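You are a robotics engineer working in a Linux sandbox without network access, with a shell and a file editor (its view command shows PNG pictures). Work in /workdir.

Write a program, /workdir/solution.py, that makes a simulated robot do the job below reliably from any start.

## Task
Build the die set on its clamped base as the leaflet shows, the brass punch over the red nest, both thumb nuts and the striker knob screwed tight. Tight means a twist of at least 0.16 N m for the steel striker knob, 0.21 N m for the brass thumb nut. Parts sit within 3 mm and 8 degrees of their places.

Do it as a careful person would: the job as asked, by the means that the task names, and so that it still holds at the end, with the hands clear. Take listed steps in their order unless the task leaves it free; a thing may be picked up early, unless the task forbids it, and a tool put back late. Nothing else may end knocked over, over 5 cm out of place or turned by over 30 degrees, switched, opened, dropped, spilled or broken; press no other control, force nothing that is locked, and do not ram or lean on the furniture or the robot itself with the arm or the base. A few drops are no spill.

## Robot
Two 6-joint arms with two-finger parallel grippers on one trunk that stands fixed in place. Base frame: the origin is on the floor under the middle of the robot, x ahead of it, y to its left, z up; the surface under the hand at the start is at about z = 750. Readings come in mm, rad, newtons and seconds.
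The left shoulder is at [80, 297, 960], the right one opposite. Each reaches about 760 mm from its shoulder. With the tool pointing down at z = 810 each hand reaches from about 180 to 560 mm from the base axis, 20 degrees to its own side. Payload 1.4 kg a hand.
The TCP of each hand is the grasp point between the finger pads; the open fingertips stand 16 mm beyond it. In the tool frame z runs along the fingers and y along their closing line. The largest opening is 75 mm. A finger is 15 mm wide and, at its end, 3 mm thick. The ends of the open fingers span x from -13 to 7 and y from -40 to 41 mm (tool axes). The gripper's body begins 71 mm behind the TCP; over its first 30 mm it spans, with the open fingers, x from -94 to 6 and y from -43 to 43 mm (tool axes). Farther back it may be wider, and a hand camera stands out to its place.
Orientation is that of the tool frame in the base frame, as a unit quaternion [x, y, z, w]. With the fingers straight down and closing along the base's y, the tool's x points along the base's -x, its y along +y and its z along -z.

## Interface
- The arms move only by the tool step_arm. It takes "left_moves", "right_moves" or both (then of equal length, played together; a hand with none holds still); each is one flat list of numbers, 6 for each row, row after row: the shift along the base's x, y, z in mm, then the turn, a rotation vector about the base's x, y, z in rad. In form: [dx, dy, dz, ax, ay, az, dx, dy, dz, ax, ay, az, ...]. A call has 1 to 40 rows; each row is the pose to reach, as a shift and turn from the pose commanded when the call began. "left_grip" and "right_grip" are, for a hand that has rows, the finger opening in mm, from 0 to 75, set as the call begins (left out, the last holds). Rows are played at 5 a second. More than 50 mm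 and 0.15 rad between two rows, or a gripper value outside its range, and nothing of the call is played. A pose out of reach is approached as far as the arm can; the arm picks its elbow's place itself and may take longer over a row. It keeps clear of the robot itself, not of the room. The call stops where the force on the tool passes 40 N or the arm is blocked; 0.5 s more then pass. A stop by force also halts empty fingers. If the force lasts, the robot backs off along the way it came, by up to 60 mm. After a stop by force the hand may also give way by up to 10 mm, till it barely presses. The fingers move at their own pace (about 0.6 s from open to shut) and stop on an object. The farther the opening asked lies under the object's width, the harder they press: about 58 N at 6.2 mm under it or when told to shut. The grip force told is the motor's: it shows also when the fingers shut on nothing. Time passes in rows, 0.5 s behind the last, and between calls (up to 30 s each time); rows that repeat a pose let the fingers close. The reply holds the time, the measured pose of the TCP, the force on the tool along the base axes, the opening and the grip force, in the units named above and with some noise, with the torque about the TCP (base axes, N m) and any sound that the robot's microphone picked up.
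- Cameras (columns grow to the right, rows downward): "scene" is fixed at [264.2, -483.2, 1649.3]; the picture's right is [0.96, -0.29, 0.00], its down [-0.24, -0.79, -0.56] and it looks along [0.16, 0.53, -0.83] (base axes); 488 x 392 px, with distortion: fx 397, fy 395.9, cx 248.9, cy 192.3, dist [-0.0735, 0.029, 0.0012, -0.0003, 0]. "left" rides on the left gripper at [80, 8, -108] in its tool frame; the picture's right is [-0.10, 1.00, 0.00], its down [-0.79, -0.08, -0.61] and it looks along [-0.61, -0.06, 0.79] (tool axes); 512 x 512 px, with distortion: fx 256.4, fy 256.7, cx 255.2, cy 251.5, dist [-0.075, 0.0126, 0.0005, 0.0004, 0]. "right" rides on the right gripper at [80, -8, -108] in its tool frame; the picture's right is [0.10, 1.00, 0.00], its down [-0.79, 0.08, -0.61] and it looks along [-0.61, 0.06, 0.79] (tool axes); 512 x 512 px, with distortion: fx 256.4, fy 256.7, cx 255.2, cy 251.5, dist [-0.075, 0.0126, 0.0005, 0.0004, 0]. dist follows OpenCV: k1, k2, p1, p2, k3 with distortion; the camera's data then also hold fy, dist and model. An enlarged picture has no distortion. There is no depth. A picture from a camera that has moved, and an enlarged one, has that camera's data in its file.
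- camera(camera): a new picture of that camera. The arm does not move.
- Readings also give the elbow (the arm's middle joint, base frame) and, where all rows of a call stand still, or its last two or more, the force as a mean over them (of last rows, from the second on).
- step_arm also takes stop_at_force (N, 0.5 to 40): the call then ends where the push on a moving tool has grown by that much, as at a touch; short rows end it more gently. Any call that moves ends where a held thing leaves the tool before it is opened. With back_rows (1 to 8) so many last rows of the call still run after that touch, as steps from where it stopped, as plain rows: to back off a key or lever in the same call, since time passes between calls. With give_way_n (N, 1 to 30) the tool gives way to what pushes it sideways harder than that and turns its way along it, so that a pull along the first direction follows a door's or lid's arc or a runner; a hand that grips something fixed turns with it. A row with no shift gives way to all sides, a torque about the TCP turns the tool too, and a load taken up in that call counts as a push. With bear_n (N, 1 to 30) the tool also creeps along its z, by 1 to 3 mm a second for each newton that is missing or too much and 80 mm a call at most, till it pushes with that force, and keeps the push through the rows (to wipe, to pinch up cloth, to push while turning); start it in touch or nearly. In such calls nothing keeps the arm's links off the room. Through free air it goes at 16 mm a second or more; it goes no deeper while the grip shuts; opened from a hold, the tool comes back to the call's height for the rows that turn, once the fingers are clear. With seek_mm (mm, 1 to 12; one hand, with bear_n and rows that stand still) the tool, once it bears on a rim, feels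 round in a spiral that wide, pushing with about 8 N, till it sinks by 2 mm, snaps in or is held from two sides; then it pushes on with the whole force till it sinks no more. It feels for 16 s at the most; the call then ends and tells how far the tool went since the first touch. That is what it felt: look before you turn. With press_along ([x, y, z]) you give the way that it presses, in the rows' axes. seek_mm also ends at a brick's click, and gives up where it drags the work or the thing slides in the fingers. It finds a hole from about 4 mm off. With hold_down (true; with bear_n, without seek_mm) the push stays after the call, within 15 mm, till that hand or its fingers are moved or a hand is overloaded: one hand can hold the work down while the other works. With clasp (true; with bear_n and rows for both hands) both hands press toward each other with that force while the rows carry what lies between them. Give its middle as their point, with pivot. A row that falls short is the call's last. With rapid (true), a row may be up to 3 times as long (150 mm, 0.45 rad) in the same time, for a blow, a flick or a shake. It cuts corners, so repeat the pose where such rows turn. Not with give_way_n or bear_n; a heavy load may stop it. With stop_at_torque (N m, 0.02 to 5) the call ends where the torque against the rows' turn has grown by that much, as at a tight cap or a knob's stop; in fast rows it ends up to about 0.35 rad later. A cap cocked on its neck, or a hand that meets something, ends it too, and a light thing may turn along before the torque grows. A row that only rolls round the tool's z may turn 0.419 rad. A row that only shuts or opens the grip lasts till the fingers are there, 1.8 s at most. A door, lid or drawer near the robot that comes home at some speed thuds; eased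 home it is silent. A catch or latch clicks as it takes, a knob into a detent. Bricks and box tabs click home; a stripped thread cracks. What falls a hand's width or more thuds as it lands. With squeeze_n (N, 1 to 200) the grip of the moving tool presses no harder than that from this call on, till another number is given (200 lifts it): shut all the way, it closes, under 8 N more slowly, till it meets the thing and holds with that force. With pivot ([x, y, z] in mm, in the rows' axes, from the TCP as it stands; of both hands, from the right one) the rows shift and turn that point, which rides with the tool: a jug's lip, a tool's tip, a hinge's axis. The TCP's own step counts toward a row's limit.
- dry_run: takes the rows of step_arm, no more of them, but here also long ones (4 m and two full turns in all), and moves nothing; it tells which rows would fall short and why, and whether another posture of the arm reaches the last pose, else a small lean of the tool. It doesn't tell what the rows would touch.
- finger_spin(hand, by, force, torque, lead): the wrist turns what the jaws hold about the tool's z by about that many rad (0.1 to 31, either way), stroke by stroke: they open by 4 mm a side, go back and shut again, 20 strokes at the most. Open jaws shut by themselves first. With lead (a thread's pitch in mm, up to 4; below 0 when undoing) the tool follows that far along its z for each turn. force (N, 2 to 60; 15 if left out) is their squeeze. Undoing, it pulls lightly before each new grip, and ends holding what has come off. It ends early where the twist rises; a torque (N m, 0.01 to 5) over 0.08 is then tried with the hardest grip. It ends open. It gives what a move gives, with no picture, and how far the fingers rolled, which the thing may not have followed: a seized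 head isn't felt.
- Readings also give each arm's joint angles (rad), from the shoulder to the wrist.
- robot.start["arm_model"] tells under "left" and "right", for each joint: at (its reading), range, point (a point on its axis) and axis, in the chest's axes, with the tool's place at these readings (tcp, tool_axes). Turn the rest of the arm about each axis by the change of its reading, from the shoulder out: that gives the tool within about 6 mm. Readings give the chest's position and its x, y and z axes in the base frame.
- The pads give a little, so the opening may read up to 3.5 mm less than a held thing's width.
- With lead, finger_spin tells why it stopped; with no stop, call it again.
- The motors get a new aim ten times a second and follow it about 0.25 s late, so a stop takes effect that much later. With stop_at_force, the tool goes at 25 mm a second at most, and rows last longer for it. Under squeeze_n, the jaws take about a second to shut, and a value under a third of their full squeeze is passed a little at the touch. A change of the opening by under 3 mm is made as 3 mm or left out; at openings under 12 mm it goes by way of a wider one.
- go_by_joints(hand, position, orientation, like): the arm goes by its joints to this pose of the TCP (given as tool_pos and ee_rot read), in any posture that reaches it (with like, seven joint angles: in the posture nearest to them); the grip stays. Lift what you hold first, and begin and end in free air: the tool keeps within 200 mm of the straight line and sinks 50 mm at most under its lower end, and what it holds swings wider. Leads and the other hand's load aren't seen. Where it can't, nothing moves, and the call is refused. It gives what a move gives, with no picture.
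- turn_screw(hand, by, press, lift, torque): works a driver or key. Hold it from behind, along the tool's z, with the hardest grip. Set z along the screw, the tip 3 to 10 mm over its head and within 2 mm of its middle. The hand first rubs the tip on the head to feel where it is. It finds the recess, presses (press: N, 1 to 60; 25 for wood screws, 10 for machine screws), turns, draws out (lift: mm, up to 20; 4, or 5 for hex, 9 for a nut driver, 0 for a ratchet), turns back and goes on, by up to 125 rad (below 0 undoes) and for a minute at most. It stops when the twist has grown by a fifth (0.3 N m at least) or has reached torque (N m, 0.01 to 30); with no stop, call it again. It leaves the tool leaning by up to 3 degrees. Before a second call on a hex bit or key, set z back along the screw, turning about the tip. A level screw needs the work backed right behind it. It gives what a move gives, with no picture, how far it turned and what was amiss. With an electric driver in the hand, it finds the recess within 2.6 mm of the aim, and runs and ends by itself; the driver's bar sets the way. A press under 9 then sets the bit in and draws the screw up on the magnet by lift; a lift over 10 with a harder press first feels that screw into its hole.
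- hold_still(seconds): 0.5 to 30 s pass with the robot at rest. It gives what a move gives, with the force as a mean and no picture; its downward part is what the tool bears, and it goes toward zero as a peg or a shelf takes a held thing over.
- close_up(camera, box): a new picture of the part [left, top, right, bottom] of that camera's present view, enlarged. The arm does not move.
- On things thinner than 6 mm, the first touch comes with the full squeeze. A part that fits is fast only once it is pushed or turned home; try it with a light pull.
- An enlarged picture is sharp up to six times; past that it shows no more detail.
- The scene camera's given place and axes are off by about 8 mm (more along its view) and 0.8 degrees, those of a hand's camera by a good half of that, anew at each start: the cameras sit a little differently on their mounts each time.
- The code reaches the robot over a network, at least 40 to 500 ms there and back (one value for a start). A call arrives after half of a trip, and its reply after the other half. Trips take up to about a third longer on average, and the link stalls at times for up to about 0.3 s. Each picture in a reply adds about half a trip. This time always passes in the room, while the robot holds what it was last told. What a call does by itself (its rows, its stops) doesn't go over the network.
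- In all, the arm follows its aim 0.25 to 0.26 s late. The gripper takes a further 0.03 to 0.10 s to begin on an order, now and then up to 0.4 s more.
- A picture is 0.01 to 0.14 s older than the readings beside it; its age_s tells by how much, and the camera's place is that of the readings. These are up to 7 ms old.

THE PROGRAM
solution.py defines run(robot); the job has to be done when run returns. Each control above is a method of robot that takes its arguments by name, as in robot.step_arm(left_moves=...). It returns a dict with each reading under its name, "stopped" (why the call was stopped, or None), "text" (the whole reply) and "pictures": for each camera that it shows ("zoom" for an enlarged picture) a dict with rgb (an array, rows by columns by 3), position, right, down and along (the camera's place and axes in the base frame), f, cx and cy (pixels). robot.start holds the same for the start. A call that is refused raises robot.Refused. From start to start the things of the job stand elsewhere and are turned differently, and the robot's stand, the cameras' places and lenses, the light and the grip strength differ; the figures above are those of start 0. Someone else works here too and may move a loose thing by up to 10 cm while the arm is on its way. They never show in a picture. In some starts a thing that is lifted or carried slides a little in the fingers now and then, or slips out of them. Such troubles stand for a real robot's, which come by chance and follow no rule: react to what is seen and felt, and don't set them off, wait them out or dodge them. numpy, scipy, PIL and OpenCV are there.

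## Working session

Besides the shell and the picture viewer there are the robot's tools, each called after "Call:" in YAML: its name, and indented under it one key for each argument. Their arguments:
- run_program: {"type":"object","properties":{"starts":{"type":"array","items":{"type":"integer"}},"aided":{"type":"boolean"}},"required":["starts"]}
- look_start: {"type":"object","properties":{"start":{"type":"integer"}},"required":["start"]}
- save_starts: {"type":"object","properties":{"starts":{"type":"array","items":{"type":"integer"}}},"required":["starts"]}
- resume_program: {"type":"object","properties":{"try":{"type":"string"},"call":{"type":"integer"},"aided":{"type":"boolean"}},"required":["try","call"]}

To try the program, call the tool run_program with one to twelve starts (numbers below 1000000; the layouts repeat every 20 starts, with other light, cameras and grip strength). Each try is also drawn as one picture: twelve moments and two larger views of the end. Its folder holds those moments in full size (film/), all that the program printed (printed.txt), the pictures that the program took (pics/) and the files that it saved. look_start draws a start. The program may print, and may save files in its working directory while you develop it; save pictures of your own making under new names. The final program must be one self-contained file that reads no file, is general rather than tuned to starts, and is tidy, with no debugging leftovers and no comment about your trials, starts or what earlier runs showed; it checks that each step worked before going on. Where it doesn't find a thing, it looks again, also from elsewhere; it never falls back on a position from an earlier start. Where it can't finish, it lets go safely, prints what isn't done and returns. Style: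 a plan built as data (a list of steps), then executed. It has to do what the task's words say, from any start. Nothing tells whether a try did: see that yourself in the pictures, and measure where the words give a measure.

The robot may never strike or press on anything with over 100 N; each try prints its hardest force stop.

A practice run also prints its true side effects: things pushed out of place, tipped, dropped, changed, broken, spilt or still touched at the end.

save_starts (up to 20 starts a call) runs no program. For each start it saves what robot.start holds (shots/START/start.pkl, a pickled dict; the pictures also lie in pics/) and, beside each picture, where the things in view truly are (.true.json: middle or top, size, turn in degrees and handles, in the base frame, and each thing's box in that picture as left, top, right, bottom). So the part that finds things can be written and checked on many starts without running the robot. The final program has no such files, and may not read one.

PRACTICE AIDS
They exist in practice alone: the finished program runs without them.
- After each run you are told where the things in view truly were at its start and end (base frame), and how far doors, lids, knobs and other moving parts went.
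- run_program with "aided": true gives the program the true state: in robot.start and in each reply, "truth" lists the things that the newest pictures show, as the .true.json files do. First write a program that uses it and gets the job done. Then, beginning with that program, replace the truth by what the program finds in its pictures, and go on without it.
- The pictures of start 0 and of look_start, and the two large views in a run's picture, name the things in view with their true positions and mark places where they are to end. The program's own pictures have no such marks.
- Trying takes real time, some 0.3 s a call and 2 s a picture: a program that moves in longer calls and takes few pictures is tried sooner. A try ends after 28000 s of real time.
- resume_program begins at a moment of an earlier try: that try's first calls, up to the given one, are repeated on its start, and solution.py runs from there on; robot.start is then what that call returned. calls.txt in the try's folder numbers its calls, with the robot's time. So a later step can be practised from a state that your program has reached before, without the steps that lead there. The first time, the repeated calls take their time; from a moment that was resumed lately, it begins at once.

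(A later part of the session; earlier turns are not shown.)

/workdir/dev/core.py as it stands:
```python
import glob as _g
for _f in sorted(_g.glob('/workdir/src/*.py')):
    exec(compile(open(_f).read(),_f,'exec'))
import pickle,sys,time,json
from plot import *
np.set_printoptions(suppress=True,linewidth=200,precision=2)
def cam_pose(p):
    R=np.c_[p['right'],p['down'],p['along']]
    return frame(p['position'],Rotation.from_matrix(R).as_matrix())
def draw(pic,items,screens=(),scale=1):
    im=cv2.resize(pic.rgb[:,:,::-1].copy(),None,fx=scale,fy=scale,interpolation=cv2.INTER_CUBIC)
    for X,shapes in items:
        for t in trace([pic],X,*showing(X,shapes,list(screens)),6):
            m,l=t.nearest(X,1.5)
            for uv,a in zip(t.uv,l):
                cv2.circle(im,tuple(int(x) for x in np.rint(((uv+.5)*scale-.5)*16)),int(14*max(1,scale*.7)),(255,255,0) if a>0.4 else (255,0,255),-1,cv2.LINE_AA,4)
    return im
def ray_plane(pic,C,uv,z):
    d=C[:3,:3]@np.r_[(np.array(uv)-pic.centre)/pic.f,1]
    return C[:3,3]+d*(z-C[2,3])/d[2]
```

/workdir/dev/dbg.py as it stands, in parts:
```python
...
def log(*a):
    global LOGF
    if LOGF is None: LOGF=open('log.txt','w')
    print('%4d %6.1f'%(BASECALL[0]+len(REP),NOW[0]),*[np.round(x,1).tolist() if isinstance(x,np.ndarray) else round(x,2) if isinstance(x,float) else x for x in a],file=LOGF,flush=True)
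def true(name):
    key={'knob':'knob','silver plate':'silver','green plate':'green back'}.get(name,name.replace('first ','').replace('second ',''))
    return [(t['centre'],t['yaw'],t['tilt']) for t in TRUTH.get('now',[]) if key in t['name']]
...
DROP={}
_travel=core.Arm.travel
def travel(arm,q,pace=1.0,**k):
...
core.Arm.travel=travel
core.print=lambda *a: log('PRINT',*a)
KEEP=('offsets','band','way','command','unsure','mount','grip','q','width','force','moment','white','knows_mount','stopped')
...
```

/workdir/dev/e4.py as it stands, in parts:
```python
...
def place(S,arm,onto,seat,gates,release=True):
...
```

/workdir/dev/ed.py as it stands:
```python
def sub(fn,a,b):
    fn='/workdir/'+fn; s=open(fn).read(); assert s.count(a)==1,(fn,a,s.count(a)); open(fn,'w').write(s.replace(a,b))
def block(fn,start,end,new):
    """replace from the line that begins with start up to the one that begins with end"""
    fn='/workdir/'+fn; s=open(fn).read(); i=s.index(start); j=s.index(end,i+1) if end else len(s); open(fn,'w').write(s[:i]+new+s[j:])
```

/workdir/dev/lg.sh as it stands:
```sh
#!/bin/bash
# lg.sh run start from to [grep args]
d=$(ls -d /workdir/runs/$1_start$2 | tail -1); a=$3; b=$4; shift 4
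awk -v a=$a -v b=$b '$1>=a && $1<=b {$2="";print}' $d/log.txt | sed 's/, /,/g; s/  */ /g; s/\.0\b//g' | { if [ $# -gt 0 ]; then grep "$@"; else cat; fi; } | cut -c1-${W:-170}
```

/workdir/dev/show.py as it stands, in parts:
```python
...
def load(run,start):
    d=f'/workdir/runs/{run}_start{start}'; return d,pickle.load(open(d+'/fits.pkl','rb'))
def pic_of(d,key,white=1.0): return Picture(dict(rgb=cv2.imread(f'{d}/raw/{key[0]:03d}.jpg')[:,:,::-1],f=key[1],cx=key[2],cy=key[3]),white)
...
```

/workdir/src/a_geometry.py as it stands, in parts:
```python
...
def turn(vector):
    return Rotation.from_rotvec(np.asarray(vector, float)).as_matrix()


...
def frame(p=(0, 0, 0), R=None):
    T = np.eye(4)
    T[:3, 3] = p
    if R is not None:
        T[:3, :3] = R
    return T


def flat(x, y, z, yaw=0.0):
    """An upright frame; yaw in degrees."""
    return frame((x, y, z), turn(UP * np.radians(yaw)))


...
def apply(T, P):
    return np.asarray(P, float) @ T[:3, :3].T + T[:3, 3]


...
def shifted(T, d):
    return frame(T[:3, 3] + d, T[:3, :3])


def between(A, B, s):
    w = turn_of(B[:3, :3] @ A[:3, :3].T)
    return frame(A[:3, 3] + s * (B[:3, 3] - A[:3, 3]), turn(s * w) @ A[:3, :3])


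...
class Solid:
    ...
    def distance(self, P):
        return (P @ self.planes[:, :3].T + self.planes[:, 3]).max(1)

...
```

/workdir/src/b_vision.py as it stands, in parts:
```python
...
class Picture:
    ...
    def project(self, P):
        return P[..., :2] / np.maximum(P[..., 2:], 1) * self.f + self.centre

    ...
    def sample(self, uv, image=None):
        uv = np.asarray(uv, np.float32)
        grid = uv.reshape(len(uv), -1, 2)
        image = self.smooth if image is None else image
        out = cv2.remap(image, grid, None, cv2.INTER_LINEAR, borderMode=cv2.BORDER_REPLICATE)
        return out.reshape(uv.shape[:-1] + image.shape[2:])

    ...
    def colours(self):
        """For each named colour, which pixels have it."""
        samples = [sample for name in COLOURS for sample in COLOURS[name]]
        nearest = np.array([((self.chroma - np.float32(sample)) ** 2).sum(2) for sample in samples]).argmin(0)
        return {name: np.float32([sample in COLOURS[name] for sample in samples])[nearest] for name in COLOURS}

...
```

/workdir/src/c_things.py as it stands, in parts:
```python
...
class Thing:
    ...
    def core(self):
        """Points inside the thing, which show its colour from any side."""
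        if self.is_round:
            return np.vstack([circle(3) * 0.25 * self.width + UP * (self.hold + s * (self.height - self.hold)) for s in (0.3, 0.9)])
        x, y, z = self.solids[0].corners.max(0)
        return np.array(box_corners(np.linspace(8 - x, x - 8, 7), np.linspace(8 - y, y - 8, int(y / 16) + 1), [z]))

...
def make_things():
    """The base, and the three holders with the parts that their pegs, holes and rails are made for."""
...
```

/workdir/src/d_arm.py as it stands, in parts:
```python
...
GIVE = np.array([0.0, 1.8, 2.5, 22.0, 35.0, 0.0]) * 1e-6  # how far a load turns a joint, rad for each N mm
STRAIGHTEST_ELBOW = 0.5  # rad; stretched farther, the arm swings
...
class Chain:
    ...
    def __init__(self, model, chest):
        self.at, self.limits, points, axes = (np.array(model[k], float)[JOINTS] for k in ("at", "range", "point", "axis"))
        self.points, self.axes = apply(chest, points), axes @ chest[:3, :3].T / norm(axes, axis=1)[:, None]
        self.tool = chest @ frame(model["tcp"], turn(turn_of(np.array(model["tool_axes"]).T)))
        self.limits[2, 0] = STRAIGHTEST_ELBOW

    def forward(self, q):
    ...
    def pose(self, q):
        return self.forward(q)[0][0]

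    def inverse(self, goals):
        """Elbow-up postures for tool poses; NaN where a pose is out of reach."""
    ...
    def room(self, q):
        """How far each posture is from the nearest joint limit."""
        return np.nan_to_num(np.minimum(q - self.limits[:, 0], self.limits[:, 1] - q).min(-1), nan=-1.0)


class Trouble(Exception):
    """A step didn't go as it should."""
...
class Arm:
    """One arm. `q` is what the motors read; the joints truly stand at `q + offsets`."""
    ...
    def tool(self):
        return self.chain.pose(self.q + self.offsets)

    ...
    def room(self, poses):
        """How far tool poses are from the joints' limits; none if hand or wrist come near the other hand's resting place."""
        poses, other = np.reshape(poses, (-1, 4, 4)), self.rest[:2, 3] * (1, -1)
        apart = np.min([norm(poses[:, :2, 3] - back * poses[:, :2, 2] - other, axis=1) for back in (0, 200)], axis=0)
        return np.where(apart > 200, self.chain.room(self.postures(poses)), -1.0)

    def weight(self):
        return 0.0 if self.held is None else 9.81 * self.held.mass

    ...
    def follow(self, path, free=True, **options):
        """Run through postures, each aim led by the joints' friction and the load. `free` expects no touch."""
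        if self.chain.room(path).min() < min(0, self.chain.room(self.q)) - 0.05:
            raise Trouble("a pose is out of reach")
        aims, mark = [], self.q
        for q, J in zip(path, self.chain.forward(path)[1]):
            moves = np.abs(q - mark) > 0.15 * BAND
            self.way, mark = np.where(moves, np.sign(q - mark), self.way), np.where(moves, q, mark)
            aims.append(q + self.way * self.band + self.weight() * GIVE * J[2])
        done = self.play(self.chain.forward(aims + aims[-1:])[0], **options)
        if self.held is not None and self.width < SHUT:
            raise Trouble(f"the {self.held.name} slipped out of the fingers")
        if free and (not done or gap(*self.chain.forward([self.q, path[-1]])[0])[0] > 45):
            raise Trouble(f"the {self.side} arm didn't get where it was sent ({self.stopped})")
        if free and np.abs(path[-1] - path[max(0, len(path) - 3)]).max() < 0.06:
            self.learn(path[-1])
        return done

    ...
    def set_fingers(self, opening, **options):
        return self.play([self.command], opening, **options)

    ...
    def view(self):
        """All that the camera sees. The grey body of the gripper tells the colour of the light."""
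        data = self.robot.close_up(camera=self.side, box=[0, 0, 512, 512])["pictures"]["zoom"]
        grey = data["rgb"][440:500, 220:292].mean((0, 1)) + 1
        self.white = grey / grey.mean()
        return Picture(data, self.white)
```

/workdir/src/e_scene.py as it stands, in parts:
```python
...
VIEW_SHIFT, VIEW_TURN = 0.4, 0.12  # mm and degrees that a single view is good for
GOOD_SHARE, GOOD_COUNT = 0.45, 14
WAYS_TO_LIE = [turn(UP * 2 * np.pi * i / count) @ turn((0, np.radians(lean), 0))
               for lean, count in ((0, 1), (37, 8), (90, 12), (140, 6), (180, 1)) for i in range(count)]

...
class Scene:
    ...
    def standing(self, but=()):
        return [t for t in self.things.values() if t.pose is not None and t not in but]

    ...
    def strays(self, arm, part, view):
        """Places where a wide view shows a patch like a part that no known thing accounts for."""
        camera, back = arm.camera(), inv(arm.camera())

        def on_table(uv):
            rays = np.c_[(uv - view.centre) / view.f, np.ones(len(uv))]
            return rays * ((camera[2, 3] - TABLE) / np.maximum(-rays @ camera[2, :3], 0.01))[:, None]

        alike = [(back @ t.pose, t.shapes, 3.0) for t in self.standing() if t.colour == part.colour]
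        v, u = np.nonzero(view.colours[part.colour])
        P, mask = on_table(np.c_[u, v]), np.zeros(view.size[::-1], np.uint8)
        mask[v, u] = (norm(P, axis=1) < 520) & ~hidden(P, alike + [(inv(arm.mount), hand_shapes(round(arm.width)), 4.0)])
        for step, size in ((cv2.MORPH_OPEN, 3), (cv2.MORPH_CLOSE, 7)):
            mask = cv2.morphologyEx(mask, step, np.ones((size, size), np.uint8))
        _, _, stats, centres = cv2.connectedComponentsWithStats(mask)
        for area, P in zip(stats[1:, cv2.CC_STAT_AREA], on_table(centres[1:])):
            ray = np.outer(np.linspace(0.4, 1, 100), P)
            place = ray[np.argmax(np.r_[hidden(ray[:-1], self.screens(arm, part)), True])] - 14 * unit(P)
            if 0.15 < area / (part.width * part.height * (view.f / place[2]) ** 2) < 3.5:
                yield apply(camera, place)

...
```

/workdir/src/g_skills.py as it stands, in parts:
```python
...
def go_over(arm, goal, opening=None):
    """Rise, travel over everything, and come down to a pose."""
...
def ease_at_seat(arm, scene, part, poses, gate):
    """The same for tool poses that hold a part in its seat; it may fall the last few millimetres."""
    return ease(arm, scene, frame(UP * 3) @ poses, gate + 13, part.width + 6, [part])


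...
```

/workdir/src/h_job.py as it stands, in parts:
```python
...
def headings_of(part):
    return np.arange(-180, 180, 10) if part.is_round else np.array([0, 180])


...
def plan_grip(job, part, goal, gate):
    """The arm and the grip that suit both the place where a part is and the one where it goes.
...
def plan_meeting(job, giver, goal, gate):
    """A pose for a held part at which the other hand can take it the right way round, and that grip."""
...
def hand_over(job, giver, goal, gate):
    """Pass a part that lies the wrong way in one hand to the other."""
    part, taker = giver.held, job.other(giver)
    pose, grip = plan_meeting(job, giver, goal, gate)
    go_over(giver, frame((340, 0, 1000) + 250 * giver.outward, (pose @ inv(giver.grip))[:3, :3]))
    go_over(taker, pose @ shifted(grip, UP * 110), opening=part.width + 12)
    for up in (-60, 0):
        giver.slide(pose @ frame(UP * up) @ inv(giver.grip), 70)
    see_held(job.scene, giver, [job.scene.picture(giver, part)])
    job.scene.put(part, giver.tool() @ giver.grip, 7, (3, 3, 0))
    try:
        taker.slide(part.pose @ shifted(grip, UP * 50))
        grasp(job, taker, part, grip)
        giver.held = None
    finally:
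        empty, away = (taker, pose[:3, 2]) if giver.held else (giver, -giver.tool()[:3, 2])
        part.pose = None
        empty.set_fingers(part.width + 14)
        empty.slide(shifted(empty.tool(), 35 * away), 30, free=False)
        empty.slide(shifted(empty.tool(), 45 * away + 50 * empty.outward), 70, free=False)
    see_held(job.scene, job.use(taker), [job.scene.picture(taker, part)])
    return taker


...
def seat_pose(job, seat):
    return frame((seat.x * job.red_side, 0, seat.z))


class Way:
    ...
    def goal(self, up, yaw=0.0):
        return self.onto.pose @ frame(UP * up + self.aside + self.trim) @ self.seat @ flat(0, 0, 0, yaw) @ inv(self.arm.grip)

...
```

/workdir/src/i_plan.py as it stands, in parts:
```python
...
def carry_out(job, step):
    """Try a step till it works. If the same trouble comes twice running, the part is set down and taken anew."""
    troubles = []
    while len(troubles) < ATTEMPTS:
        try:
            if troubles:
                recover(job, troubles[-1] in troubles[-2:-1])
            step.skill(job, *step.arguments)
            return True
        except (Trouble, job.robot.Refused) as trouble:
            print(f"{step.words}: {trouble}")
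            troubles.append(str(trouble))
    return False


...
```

View /workdir/tmp/m.png

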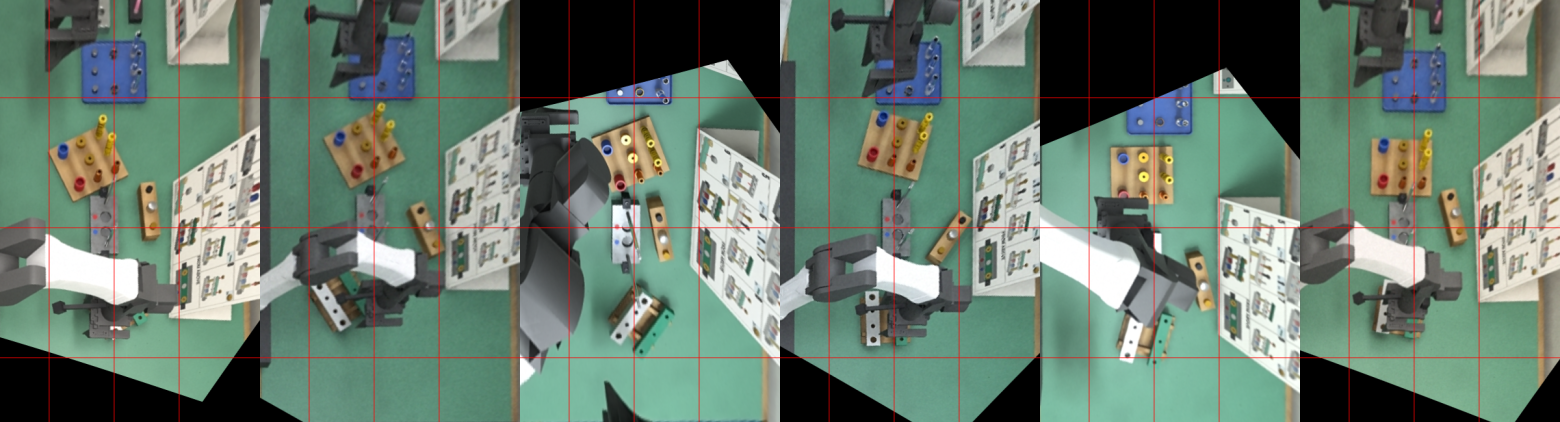

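```bash
cd /workdir/dev && cat > t37.py <<'E'
"""how often a fallen part can be taken"""
from core import *
import core,glob,collections
class R:
    def __init__(s,n): s.start=pickle.load(open(f'/workdir/shots/{n}/start.pkl','rb'))
def world(n,idx):
    r=R(n); job=Job(r); job.red_side=-1; S=job.scene; tr={}
    for f in glob.glob(f'/workdir/shots/{n}/pics/*.true.json'):
        for t in json.load(open(f))['things']: tr[t['name']]=t
    S['base'].pose=flat(483,-89 if n==15 else 11,750,-90)
    for h,(k,part) in {'peg board':('red nest','red nest'),'punch block':('brass punch','brass punch'),'plate rest':('silver punch plate','silver plate')}.items():
        if k not in tr: return None
        S[h].pose=flat(*tr[k]['centre'][:2],750,tr[k]['yaw'])@inv(frame(S[part].seat[:3,3]*(1,1,0)))
    for t in S.things.values():
        if t.on is not None: t.pose=t.on.pose@t.seat
    for st in PLAN[2:idx]:
        name,seat=st.arguments[:2]; S[name].on=S[seat.onto]; S[name].pose=S[seat.onto].pose@seat_pose(job,seat)
    for a in job.arms: a.q=a.chain.inverse(a.rest)[0]
    return job
LEAN={'nest':(0,180,90),'spring':(90,),'bush':(98,98,98,180,0),'punch':(82,82,82,180),'nut':(0,180,180),'knob':(50,50,180)}
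def fall(job,part,rng,spread=55):
    S=job.scene; home=part.pose[:3,3].copy(); part.pose=part.on=None
    while True:
        lean=rng.choice(LEAN[part.name.split()[-1]]); Rm=turn(UP*rng.uniform(0,6.3))@turn((0,np.radians(lean),0)); xy=home[:2]+rng.normal(0,spread,2)
        if xy[0]>675 or xy[1]>375: continue
        floor=750; b=S['peg board']
        if (np.abs(apply(inv(b.pose),np.r_[xy,0])[:2])<(88,95)).all(): floor=758
        T=frame(np.r_[xy,0],Rm)@frame(-part.middle); T[2,3]+=floor+.3-apply(T,part.corners)[:,2].min(); P=apply(T,part.skin)
        if min(x.distance(apply(inv(t.pose),P)).min() for t in S.standing() for x in t.solids)>0: part.pose=T; return lean
if __name__=='__main__':
    rng=np.random.default_rng(int(sys.argv[1])); out=collections.defaultdict(collections.Counter); t0=time.time()
    for it in range(int(sys.argv[2])):
        n=rng.integers(20); idx=[2,4,6,7,9,10,12,16,9,16][it%10]; job=world(n,idx)
        if job is None: continue
        name,seat=PLAN[idx].arguments[:2]; part=job.scene[name]; lean=fall(job,part,rng); goal=job.scene[seat.onto].pose@seat_pose(job,seat); pose=part.pose
        try: arm,G=plan_grip(job,part,goal,seat.gates[0])
        except Trouble: res='nogrip'
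        else:
            arm.held,arm.grip,part.pose=part,inv(G),None; arm.width=part.width
            turns=np.array([goal@flat(0,0,0,y) for y in headings_of(part)])
            if ease_at_seat(arm,job.scene,part,turns@G,seat.gates[0]).max()>-8: res='direct'
            else:
                try: plan_meeting(job,arm,goal,seat.gates[0]); res='hand'
                except Trouble: res='nomeet'
        out[name.split()[-1],int(lean)][res]+=1
        if res=='nogrip' and len(sys.argv)>3: print(n,name,lean,apply(pose,part.middle).round(),pose[:3,2])
    for k in sorted(out): print(k,dict(out[k]))
    print(time.time()-t0)
E
export OMP_NUM_THREADS=1 OPENBLAS_NUM_THREADS=1; (python3 t37.py 1 60 v > /workdir/tmp/a.txt 2>&1 &) ; timeout 560 python3 t37.py 2 60 v; sleep 15; cat /workdir/tmp/a.txt
```

```text
11 brass punch 82 [618.  29. 759.] [-0.92  0.37  0.14]
10 knob 50 [645.  45. 764.] [-0.74  0.2   0.64]
7 brass punch 82 [555. -18. 759.] [-0.42  0.9   0.14]
1 knob 50 [622.   2. 764.] [ 0.27 -0.72  0.64]
7 knob 180 [654. -16. 764.] [-0. -0. -1.]
1 knob 180 [619.  23. 764.] [-0. -0. -1.]
14 knob 180 [542. -59. 764.] [-0.  0. -1.]
1 knob 50 [618.  41. 764.] [-0.74 -0.22  0.64]
12 brass punch 82 [547. -30. 759.] [-0.95 -0.29  0.14]
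5 knob 50 [579.  18. 764.] [0.76 0.12 0.64]
('bush', 0) {'direct': 3}
('bush', 98) {'hand': 6}
('bush', 180) {'hand': 3}
('knob', 50) {'nogrip': 4, 'nomeet': 1, 'direct': 3}
('knob', 180) {'nogrip': 3, 'hand': 1}
('nest', 0) {'direct': 2}
('nest', 90) {'hand': 3, 'direct': 1}
('nut', 0) {'direct': 2}
('nut', 180) {'hand': 4}
('punch', 82) {'nogrip': 3, 'hand': 10, 'direct': 3}
('punch', 180) {'hand': 2}
('spring', 90) {'direct': 2, 'hand': 4}
422.7425467967987
19 knob 50 [614.  74. 764.] [ 0.38 -0.66  0.64]
1 brass punch 180 [546.  10. 769.] [-0.  0. -1.]
2 black punch 82 [669.  93. 759.] [-0.84 -0.52  0.14]
7 knob 50 [535.  10. 764.] [ 0.05 -0.76  0.64]
13 knob 180 [652. -14. 764.] [ 0. -0. -1.]
4 brass punch 82 [656. -60. 759.] [-0.08  0.99  0.14]
9 knob 50 [ 628. -117.  764.] [-0.62  0.45  0.64]
1 black punch 82 [506. 122. 759.] [-0.62  0.77  0.14]
19 knob 50 [620. -13. 764.] [-0.    0.77  0.64]
12 brass punch 82 [656. -30. 759.] [-0.74  0.65  0.14]
5 black punch 82 [664.  69. 759.] [0.18 0.97 0.14]
1 brass punch 82 [655. -23. 759.] [0.26 0.96 0.14]
('bush', 0) {'direct': 4}
('bush', 98) {'hand': 6}
('bush', 180) {'hand': 2}
('knob', 50) {'nogrip': 4, 'direct': 2, 'nomeet': 1}
('knob', 180) {'hand': 4, 'nogrip': 1}
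('nest', 0) {'direct': 2}
('nest', 90) {'direct': 1}
('nest', 180) {'hand': 3}
('nut', 0) {'direct': 1}
('nut', 180) {'hand': 5}
('punch', 82) {'hand': 5, 'nogrip': 6}
('punch', 180) {'hand': 6, 'nogrip': 1}
('spring', 90) {'direct': 3, 'hand': 3}
400.89309549331665
```

```bash
cd /workdir/dev && cat > t38.py <<'E'
from show import *
d,FS=load('025','5'); T={t.name:t for t in make_things()}
for k in (160,163,165,166,154):
    F=FS[k]; pic=pic_of(d,F['pics'][0],F['white']); part=T[F['name']]; P=apply(F['X'],part.middle+0.8*(part.skin-part.middle)); uv=pic.project(P)
    print(k,F['white'],{c:round(float(pic.sample(uv,pic.colours[c]).mean()),2) for c in COLOURS},np.percentile(pic.sample(uv,pic.chroma),[10,50,90],axis=0).T.tolist().__repr__()[:0],np.percentile(pic.sample(uv,pic.chroma),[10,50,90],axis=0).T.round(2))
E
python3 t38.py; python3 show.py 025 5 400 r153 r154 r158 r156
```

```text
160 [1.01 1.04 0.95] {'table': 0.0, 'green': 0.0, 'grey': 0.0, 'wood': 0.83, 'gold': 0.17, 'red': 0.0, 'blue': 0.0, 'paint': 0.0}  [[-0.02  0.27  0.37]
 [ 0.39  0.46  0.57]]
163 [1.01 1.04 0.95] {'table': 0.0, 'green': 0.0, 'grey': 0.0, 'wood': 0.29, 'gold': 0.7, 'red': 0.01, 'blue': 0.0, 'paint': 0.01}  [[-0.01  0.41  0.45]
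 [ 0.47  0.58  0.66]]
165 [0.97 1.04 0.99] {'table': 0.0, 'green': 0.0, 'grey': 0.0, 'wood': 0.76, 'gold': 0.24, 'red': 0.0, 'blue': 0.0, 'paint': 0.0}  [[0.02 0.23 0.52]
 [0.32 0.39 0.61]]
166 [0.97 1.04 0.99] {'table': 0.11, 'green': 0.0, 'grey': 0.0, 'wood': 0.18, 'gold': 0.71, 'red': 0.0, 'blue': 0.0, 'paint': 0.0}  [[-0.11  0.46  0.48]
 [ 0.38  0.59  0.61]]
154 [0.97 1.04 0.99] {'table': 0.02, 'green': 0.0, 'grey': 0.0, 'wood': 0.09, 'gold': 0.89, 'red': 0.0, 'blue': 0.0, 'paint': 0.0}  [[0.16 0.44 0.49]
 [0.54 0.62 0.7 ]]
```

View /workdir/tmp/m.png

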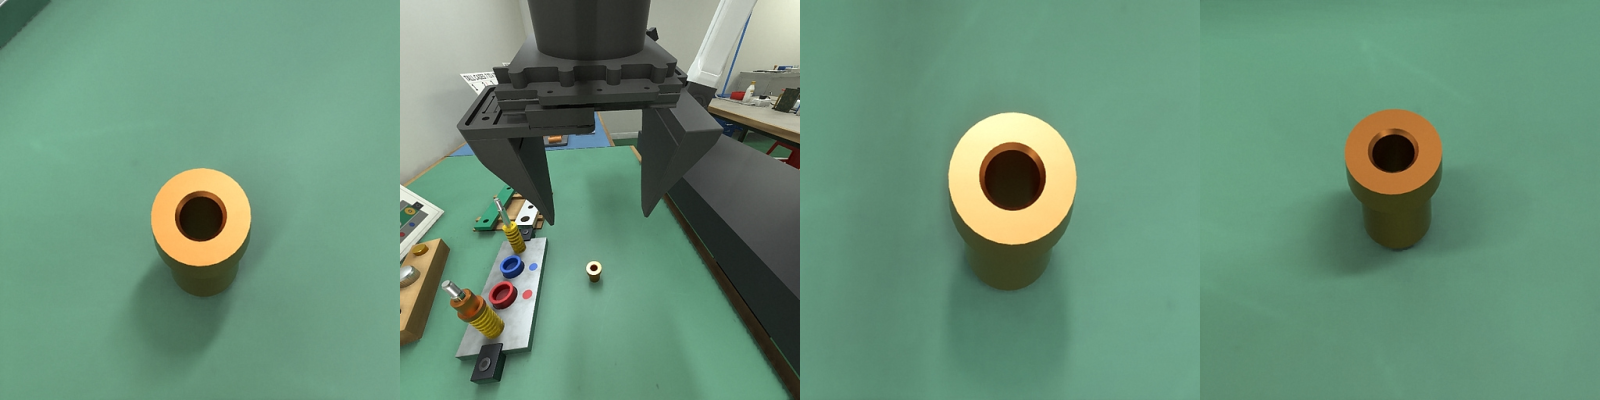

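```bash
cd /workdir/dev && python3 - <<'E'
from ed import *
sub('src/d_arm.py','''        self.limits[2, 0] = STRAIGHTEST_ELBOW
''','''        self.ends = self.limits + (0.01, -0.01)
        self.limits[2, 0] = STRAIGHTEST_ELBOW
''')
sub('src/d_arm.py','''            aims.append(q + self.way * self.band + self.weight() * GIVE * J[2])
''','''            aims.append(np.clip(q + self.way * self.band + self.weight() * GIVE * J[2], *self.chain.ends.T))
''')
sub('src/h_job.py','''    go_over(giver, frame((340, 0, 1000) + 250 * giver.outward, (pose @ inv(giver.grip))[:3, :3]))
''','''    back = np.array([shifted(pose @ frame(UP * -60) @ inv(giver.grip), giver.outward * d) for d in range(0, 201, 20)])
    go_over(giver, back[np.argmin(np.r_[giver.room(back[1:]) > 0.1, False])])
''')
sub('src/e_scene.py','''            if 0.15 < area / (part.width * part.height * (view.f / place[2]) ** 2) < 3.5:
''','''            if 0.15 < area / (part.width * part.height * (view.f / place[2]) ** 2) < 3.5 and apply(camera, place)[0] < FARTHEST:
''')
sub('src/e_scene.py','''GOOD_SHARE, GOOD_COUNT = 0.45, 14
''','''GOOD_SHARE, GOOD_COUNT = 0.45, 14
FARTHEST = 700.0  # mm ahead; no hand can take what lies beyond
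''')
E
grep -n "restore\|chain" dbg.py | cut -c1-160
```

```text
94:    st=dict(arms={a.side:dict({k:getattr(a,k) for k in KEEP},held=a.held.name if a.held else None,chain=a.chain.__dict__) for a in S.arms},
97:def restore(job,fn):
100:        d=dict(st['arms'][a.side]); h=d.pop('held'); a.chain.__dict__.update(d.pop('chain')); a.__dict__.update(d); a.held=T.get(h)
110:        if resume: restore(job,'/workdir/runs/%s/st/%02d.pkl'%resume)
```

```bash
cd /workdir/dev && python3 - <<'E'
from ed import *
sub('src/d_arm.py','''raise Trouble(f"the {self.side} arm didn't get where it was sent ({self.stopped})")''','''raise Trouble(f"the {self.side} arm didn't get where it was sent", self.stopped or "")''')
sub('src/i_plan.py','''            print(f"{step.words}: {trouble}")
            troubles.append(str(trouble))
''','''            print(step.words + ":", *trouble.args)
            troubles.append(trouble.args[:1])
''')
block('dev/dbg.py','_travel=core.Arm.travel','core.print=','''_slide=core.Arm.slide
def slide(arm,goal,speed=60.0,**k):
    """practice: let a part fall on its way up"""
    if arm.held is not None and speed==120 and DROP.get(arm.held.name):
        s=DROP[arm.held.name].pop(0); _slide(arm,between(arm.tool(),goal,s),speed); log('DROP',arm.held.name,arm.tool()[:3,3])
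        arm.set_fingers(arm.width+8); arm.set_fingers(0); arm.width=min(arm.width,1); arm.follow(np.array([arm.q]*2))
    return _slide(arm,goal,speed,**k)
core.Arm.slide=slide
''')
E
cat > e10.py <<'E'
import dbg,core
from core import *
NAMES=dict.fromkeys(('first spring','second bush','silver plate','green plate','first nut','knob'),.8)|dict.fromkeys(('brass punch','black punch','second nut'),.4)
def run(robot):
    rng=np.random.default_rng(int(abs(sum(robot.start['left_tool_pos'])+sum(robot.start['left_ft_force'])*7)*10))
    for n,p in NAMES.items():
        if rng.random()<p: dbg.DROP[n]=[rng.uniform(.1,1)]
    dbg.run(robot)
E
python3 mock.py 3 | cut -c1-200
```

```text
3 899 389 ['The die set is built.\n'] ('49 39 20 35 19 30 29 44 39 29 19 30 50', {})
```

Call:
run_program:
  starts: [21,23,26,28,29,30]
  aided: true

```text
start 21: the program ran to its end; ended at 778 s after 400 calls; force stops 0; side effects: none; picture: runs/026_start21/film.png
truly, at the start (base frame, mm): silver punch plate middle [442.0, -250.0, 772.0], turned -105.0 degrees; green backing plate middle [524.0, -272.0, 771.0], turned -105.0 degrees; red nest middle [349.0, 220.0, 771.0], turned -103.0 degrees; yellow die spring middle [495.0, 304.0, 789.0], turned -103.0 degrees; bronze bush middle [468.0, 191.0, 774.0], turned -103.0 degrees; brass punch middle [585.0, -16.0, 775.0], turned -83.0 degrees; blue nest middle [374.0, 329.0, 771.0], turned -103.0 degrees; yellow die spring middle [482.0, 247.0, 789.0], turned -103.0 degrees; bronze bush middle [409.0, 204.0, 774.0], turned -103.0 degrees; black punch middle [572.0, 93.0, 775.0], turned -83.0 degrees; steel striker knob middle [579.0, 38.0, 789.0], turned -83.0 degrees; brass thumb nut middle [435.0, 317.0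, 766.0], turned -103.0 degrees; brass thumb nut middle [422.0, 261.0, 766.0], turned -103.0 degrees; plate rest middle [486.0, -262.0, 758.0], turned -105.0 degrees; wooden peg board middle [420.0, 261.0, 763.0], turned -103.0 degrees; steel weight middle [460.0, 434.0, 759.0], turned -90.0 degrees
truly, at the end (base frame, mm): silver punch plate middle [485.0, 10.0, 842.0], turned -90.0 degrees; green backing plate middle [524.0, -272.0, 771.0], turned -105.0 degrees; red nest middle [484.0, 34.0, 772.0], turned 9.0 degrees; yellow die spring middle [484.0, 74.0, 798.0], turned -13.0 degrees; bronze bush middle [484.0, -54.0, 843.0], turned -62.0 degrees; brass punch middle [641.0, 62.0, 758.0], turned 112.0 degrees; blue nest middle [484.0, -13.0, 772.0], turned 70.0 degrees; yellow die spring middle [484.0, -54.0, 798.0], turned 109.0 degrees; bronze bush middle [484.0, 74.0, 843.0], turned 100.0 degrees; black punch middle [572.0, 93.0, 775.0], turned -83.0 degrees; steel striker knob middle [579.0, 38.0, 789.0], turned -83.0 degrees; brass thumb nut middle [435.0, 317.0, 766.0], turned -103.0 degrees; brass thumb nut middle [422.0, 261.0, 766.0], turned -103.0 degrees; wooden peg board middle [420.0, 261.0, 763.0], turned -103.0 degrees; steel weight middle [460.0, 434.0, 759.0], turned -90.0 degrees; plate rest middle [486.0, -262.0, 758.0], turned -105.0 degrees

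start 23: the program ran to its end; ended at 2140 s after 859 calls; force stops 0; side effects: none; picture: runs/026_start23/film.png
truly, at the start (base frame, mm): silver punch plate middle [356.0, -241.0, 772.0], turned -58.0 degrees; green backing plate middle [428.0, -195.0, 771.0], turned -58.0 degrees; red nest middle [438.0, 165.0, 771.0], turned -62.0 degrees; yellow die spring middle [495.0, 323.0, 789.0], turned -62.0 degrees; bronze bush middle [547.0, 220.0, 774.0], turned -62.0 degrees; brass punch middle [665.0, -65.0, 775.0], turned -66.0 degrees; blue nest middle [386.0, 264.0, 771.0], turned -62.0 degrees; yellow die spring middle [522.0, 272.0, 789.0], turned -62.0 degrees; bronze bush middle [494.0, 192.0, 774.0], turned -62.0 degrees; black punch middle [621.0, 36.0, 775.0], turned -66.0 degrees; steel striker knob middle [643.0, -15.0, 789.0], turned -66.0 degrees; brass thumb nut middle [440.0, 294.0, 766.0], turned -62.0 degrees; brass thumb nut middle [467.0, 243.0, 766.0], turned -62.0 degrees; plate rest middle [394.0, -217.0, 758.0], turned -58.0 degrees; wooden peg board middle [465.0, 242.0, 763.0], turned -62.0 degrees; steel weight middle [460.0, 434.0, 759.0], turned -90.0 degrees
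truly, at the end (base frame, mm): silver punch plate middle [484.0, 10.0, 842.0], turned 90.0 degrees; green backing plate middle [484.0, 10.0, 863.0], turned 90.0 degrees; red nest middle [484.0, 33.0, 772.0], turned 43.0 degrees; yellow die spring middle [484.0, 74.0, 798.0], turned -36.0 degrees; bronze bush middle [484.0, -54.0, 843.0], turned -26.0 degrees; brass punch middle [484.0, 33.0, 839.0], turned -110.0 degrees; blue nest middle [484.0, -13.0, 772.0], turned -40.0 degrees; yellow die spring middle [484.0, -54.0, 798.0], turned -38.0 degrees; bronze bush middle [484.0, 74.0, 843.0], turned -30.0 degrees; black punch middle [484.0, -13.0, 839.0], turned -119.0 degrees; steel striker knob middle [484.0, 10.0, 874.0], turned -80.0 degrees; brass thumb nut middle [484.0, -54.0, 876.0], turned -3.0 degrees; brass thumb nut middle [484.0, 74.0, 876.0], turned 41.0 degrees; plate rest middle [394.0, -217.0, 758.0], turned -58.0 degrees; steel weight middle [460.0, 434.0, 759.0], turned -90.0 degrees; wooden peg board middle [465.0, 242.0, 763.0], turned -62.0 degrees

start 26: the program ran to its end; ended at 824 s after 420 calls; force stops 0; side effects: none; picture: runs/026_start26/film.png
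truly, at the start (base frame, mm): silver punch plate middle [403.0, -181.0, 772.0], turned -116.0 degrees; green backing plate middle [480.0, -218.0, 771.0], turned -116.0 degrees; red nest middle [379.0, 182.0, 771.0], turned -83.0 degrees; yellow die spring middle [487.0, 311.0, 789.0], turned -83.0 degrees; bronze bush middle [500.0, 196.0, 774.0], turned -83.0 degrees; brass punch middle [598.0, -134.0, 775.0], turned -101.0 degrees; blue nest middle [365.0, 293.0, 771.0], turned -83.0 degrees; yellow die spring middle [495.0, 254.0, 789.0], turned -83.0 degrees; bronze bush middle [441.0, 188.0, 774.0], turned -83.0 degrees; black punch middle [618.0, -26.0, 775.0], turned -101.0 degrees; steel striker knob middle [608.0, -80.0, 789.0], turned -101.0 degrees; brass thumb nut middle [426.0, 303.0, 766.0], turned -83.0 degrees; brass thumb nut middle [433.0, 246.0, 766.0], turned -83.0 degrees; plate rest middle [444.0, -200.0, 758.0], turned -116.0 degrees; wooden peg board middle [431.0, 245.0, 763.0], turned -83.0 degrees; punch block middle [608.0, -80.0, 767.0], turned -101.0 degrees
truly, at the end (base frame, mm): silver punch plate middle [485.0, 10.0, 842.0], turned -90.0 degrees; green backing plate middle [480.0, -218.0, 771.0], turned -116.0 degrees; red nest middle [484.0, 33.0, 772.0], turned 41.0 degrees; yellow die spring middle [484.0, 74.0, 798.0], turned 23.0 degrees; bronze bush middle [484.0, -54.0, 843.0], turned -55.0 degrees; brass punch middle [677.0, -134.0, 758.0], turned -92.0 degrees; blue nest middle [485.0, -13.0, 772.0], turned -70.0 degrees; yellow die spring middle [484.0, -53.0, 798.0], turned -29.0 degrees; bronze bush middle [484.0, 74.0, 843.0], turned -50.0 degrees; black punch middle [618.0, -26.0, 775.0], turned -101.0 degrees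; steel striker knob middle [608.0, -80.0, 789.0], turned -101.0 degrees; brass thumb nut middle [426.0, 303.0, 766.0], turned -83.0 degrees; brass thumb nut middle [433.0, 246.0, 766.0], turned -83.0 degrees; wooden peg board middle [431.0, 245.0, 763.0], turned -83.0 degrees; steel weight middle [460.0, 434.0, 759.0], turned -90.0 degrees; plate rest middle [444.0, -200.0, 758.0], turned -116.0 degrees

start 28: the program ran to its end; ended at 794 s after 405 calls; force stops 0; side effects: none; picture: runs/026_start28/film.png
truly, at the start (base frame, mm): silver punch plate middle [489.0, -196.0, 772.0], turned -88.0 degrees; green backing plate middle [574.0, -193.0, 771.0], turned -88.0 degrees; red nest middle [369.0, 204.0, 771.0], turned -107.0 degrees; yellow die spring middle [521.0, 277.0, 789.0], turned -107.0 degrees; bronze bush middle [485.0, 166.0, 774.0], turned -107.0 degrees; brass punch middle [665.0, -51.0, 775.0], turned -61.0 degrees; blue nest middle [402.0, 311.0, 771.0], turned -107.0 degrees; yellow die spring middle [504.0, 221.0, 789.0], turned -107.0 degrees; bronze bush middle [428.0, 184.0, 774.0], turned -107.0 degrees; black punch middle [612.0, 45.0, 775.0], turned -61.0 degrees; steel striker knob middle [639.0, -3.0, 789.0], turned -61.0 degrees; brass thumb nut middle [462.0, 295.0, 766.0], turned -107.0 degrees; brass thumb nut middle [445.0, 239.0, 766.0], turned -107.0 degrees; plate rest middle [534.0, -194.0, 758.0], turned -88.0 degrees; wooden peg board middle [443.0, 240.0, 763.0], turned -107.0 degrees; punch block middle [639.0, -3.0, 767.0], turned -61.0 degrees
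truly, at the end (base frame, mm): silver punch plate middle [484.0, 10.0, 842.0], turned -90.0 degrees; green backing plate middle [574.0, -193.0, 771.0], turned -88.0 degrees; red nest middle [484.0, 33.0, 772.0], turned 10.0 degrees; yellow die spring middle [484.0, 74.0, 798.0], turned 169.0 degrees; bronze bush middle [484.0, -54.0, 843.0], turned -17.0 degrees; brass punch middle [596.0, -14.0, 758.0], turned -124.0 degrees; blue nest middle [485.0, -13.0, 772.0], turned 71.0 degrees; yellow die spring middle [484.0, -54.0, 798.0], turned -71.0 degrees; bronze bush middle [484.0, 74.0, 843.0], turned 90.0 degrees; black punch middle [612.0, 46.0, 775.0], turned -61.0 degrees; steel striker knob middle [639.0, -3.0, 789.0], turned -61.0 degrees; brass thumb nut middle [462.0, 295.0, 766.0], turned -107.0 degrees; brass thumb nut middle [445.0, 239.0, 766.0], turned -107.0 degrees; wooden peg board middle [443.0, 240.0, 763.0], turned -107.0 degrees; steel weight middle [460.0, 434.0, 759.0], turned -90.0 degrees; steel weight middle [460.0, 490.0, 759.0], turned -90.0 degrees

start 29: the program ran to its end; ended at 2027 s after 887 calls; force stops 0; side effects: none; picture: runs/026_start29/film.png
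truly, at the start (base frame, mm): silver punch plate middle [340.0, -248.0, 772.0], turned -107.0 degrees; green backing plate middle [421.0, -273.0, 771.0], turned -107.0 degrees; red nest middle [418.0, 206.0, 771.0], turned -118.0 degrees; yellow die spring middle [581.0, 248.0, 789.0], turned -118.0 degrees; bronze bush middle [525.0, 147.0, 774.0], turned -118.0 degrees; brass punch middle [573.0, -154.0, 775.0], turned -93.0 degrees; blue nest middle [471.0, 305.0, 771.0], turned -118.0 degrees; yellow die spring middle [554.0, 197.0, 789.0], turned -118.0 degrees; bronze bush middle [472.0, 175.0, 774.0], turned -118.0 degrees; black punch middle [579.0, -45.0, 775.0], turned -93.0 degrees; steel striker knob middle [576.0, -99.0, 789.0], turned -93.0 degrees; brass thumb nut middle [527.0, 278.0, 766.0], turned -118.0 degrees; brass thumb nut middle [499.0, 227.0, 766.0], turned -118.0 degrees; plate rest middle [383.0, -261.0, 758.0], turned -107.0 degrees; punch block middle [576.0, -99.0, 767.0], turned -93.0 degrees; wooden peg board middle [497.0, 227.0, 763.0], turned -118.0 degrees
truly, at the end (base frame, mm): silver punch plate middle [484.0, 9.0, 842.0], turned -90.0 degrees; green backing plate middle [484.0, 10.0, 863.0], turned -90.0 degrees; red nest middle [484.0, 33.0, 772.0], turned -151.0 degrees; yellow die spring middle [484.0, 74.0, 798.0], turned 13.0 degrees; bronze bush middle [484.0, -54.0, 843.0], turned 126.0 degrees; brass punch middle [483.0, 32.0, 839.0], turned -69.0 degrees; blue nest middle [484.0, -14.0, 772.0], turned 70.0 degrees; yellow die spring middle [483.0, -54.0, 798.0], turned -94.0 degrees; bronze bush middle [484.0, 74.0, 843.0], turned 100.0 degrees; black punch middle [483.0, -13.0, 839.0], turned -150.0 degrees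; steel striker knob middle [484.0, 10.0, 874.0], turned -23.0 degrees; brass thumb nut middle [484.0, -54.0, 876.0], turned 115.0 degrees; brass thumb nut middle [484.0, 74.0, 876.0], turned -26.0 degrees; plate rest middle [383.0, -261.0, 758.0], turned -107.0 degrees; steel weight middle [460.0, 434.0, 759.0], turned -90.0 degrees; steel weight middle [460.0, 490.0, 759.0], turned -90.0 degrees

start 30: the program ran to its end; ended at 256 s after 126 calls; force stops 0; side effects: none; picture: runs/026_start30/film.png
truly, at the start (base frame, mm): silver punch plate middle [479.0, -294.0, 772.0], turned -56.0 degrees; green backing plate middle [549.0, -246.0, 771.0], turned -56.0 degrees; red nest middle [398.0, 216.0, 771.0], turned -102.0 degrees; yellow die spring middle [542.0, 303.0, 789.0], turned -102.0 degrees; bronze bush middle [517.0, 190.0, 774.0], turned -102.0 degrees; brass punch middle [665.0, -68.0, 775.0], turned -59.0 degrees; blue nest middle [420.0, 326.0, 771.0], turned -102.0 degrees; yellow die spring middle [530.0, 246.0, 789.0], turned -102.0 degrees; bronze bush middle [458.0, 202.0, 774.0], turned -102.0 degrees; black punch middle [609.0, 26.0, 775.0], turned -59.0 degrees; steel striker knob middle [637.0, -21.0, 789.0], turned -59.0 degrees; brass thumb nut middle [481.0, 315.0, 766.0], turned -102.0 degrees; brass thumb nut middle [470.0, 258.0, 766.0], turned -102.0 degrees; plate rest middle [516.0, -269.0, 758.0], turned -56.0 degrees; steel weight middle [460.0, 490.0, 759.0], turned -90.0 degrees; steel weight middle [460.0, 546.0, 759.0], turned -90.0 degrees
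truly, at the end (base frame, mm): silver punch plate middle [479.0, -294.0, 772.0], turned -56.0 degrees; green backing plate middle [549.0, -246.0, 771.0], turned -56.0 degrees; red nest middle [484.0, 32.0, 772.0], turned 20.0 degrees; yellow die spring middle [499.0, 292.0, 769.0], turned -69.0 degrees; bronze bush middle [517.0, 190.0, 774.0], turned -102.0 degrees; brass punch middle [665.0, -68.0, 775.0], turned -59.0 degrees; blue nest middle [484.0, -13.0, 772.0], turned 110.0 degrees; yellow die spring middle [530.0, 246.0, 789.0], turned -102.0 degrees; bronze bush middle [458.0, 202.0, 774.0], turned -102.0 degrees; black punch middle [609.0, 26.0, 775.0], turned -59.0 degrees; steel striker knob middle [637.0, -21.0, 789.0], turned -59.0 degrees; brass thumb nut middle [481.0, 316.0, 766.0], turned -102.0 degrees; brass thumb nut middle [468.0, 255.0, 766.0], turned -100.0 degrees; steel weight middle [460.0, 434.0, 759.0], turned -90.0 degrees; wooden peg board middle [468.0, 259.0, 763.0], turned -102.0 degrees; steel weight middle [460.0, 490.0, 759.0], turned -90.0 degrees
```

```bash
cd /workdir; for s in 21 23 26 28 29 30; do echo == $s; W=130 dev/lg.sh 026 $s 0 9999 -E "DROP|PRINT|TRUTH|handed|set down|CRASH" | grep -v "TRUTH.*\[48[345],\(3[234]\|7[34]\|-1[34]\|-5[345]\|9\|1[01]\)," | sed 's/PRINT [^:]*:/P/' | grep -v "slipped" | uniq -f1 | head -24; done
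```

```text
== 21
107 DROP first spring [491.3,300.6,939.4]
252 DROP second bush [465,189,885.6]
329 DROP silver plate [440.1,-251.2,915.3]
384 DROP brass punch [574.4,-24.2,854]
388 TRUTH brass punch [641,62,758] 112 82
399 P no hand can take the brass punch to its place
400 P brass punch over the red nest; black punch over the blue nest; green plate on the posts; first thumb nut on it
== 23
106 DROP first spring [463.2,327.5,947.5]
110 TRUTH yellow die spring [464,321,789] -66 0
244 DROP second bush [522.3,227.4,910.6]
248 TRUTH bronze bush [523,221,774] -62 0
425 DROP green plate [421.9,-189.5,857.3]
484 DROP first nut [465.8,248.5,829.5]
727 DROP knob [629.1,-24.5,853.3]
859 PRINT The die set is built.
== 26
128 DROP first spring [468.7,315.2,956]
132 TRUTH yellow die spring [471,310,789] -82 0
285 DROP second bush [484,202.4,928.6]
289 TRUTH bronze bush [487,197,774] -83 0
347 DROP silver plate [388.7,-189.2,837.7]
405 DROP brass punch [577.3,-138.9,880.7]
409 TRUTH brass punch [677,-134,758] -92 82
419 P no hand can take the brass punch to its place
420 P brass punch over the red nest; black punch over the blue nest; green plate on the posts; first thumb nut on it
== 28
119 DROP first spring [501.9,283.3,921]
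262 DROP second bush [473.8,182.7,874.8]
337 DROP silver plate [483.6,-191.9,838.9]
391 DROP brass punch [636,-45.2,926.8]
395 TRUTH brass punch [596,-14,758] -124 82
404 P no hand can take the brass punch to its place
405 P brass punch over the red nest; black punch over the blue nest; green plate on the posts; first thumb nut on it
== 29
110 DROP first spring [565.6,255,885.8]
114 TRUTH yellow die spring [542,243,769] -98 90
128 TRUTH brass thumb nut [529,276,769] -121 18
148 handed 20.9 head -10 tilt 35 bank 0
258 TRUTH bronze bush [521,177,774] -117 0
265 P the peg board isn't where it was
283 P the second bush isn't where it was
301 DROP second bush [512.5,175.5,860.8]
305 TRUTH bronze bush [526,177,774] -129 0
509 DROP first nut [493.5,229.3,855.3]
759 DROP knob [562.6,-103.1,852.1]
887 PRINT The die set is built.
== 30
114 DROP first spring [524.6,307.2,948.6]
115 TRUTH brass thumb nut [468,255,766] -100 0
118 TRUTH yellow die spring [499,292,769] -69 90
125 P no hand can take the first spring to its place
126 P first spring on its post; second spring on its post; first bush on its spring; second bush on its spring; silv
```

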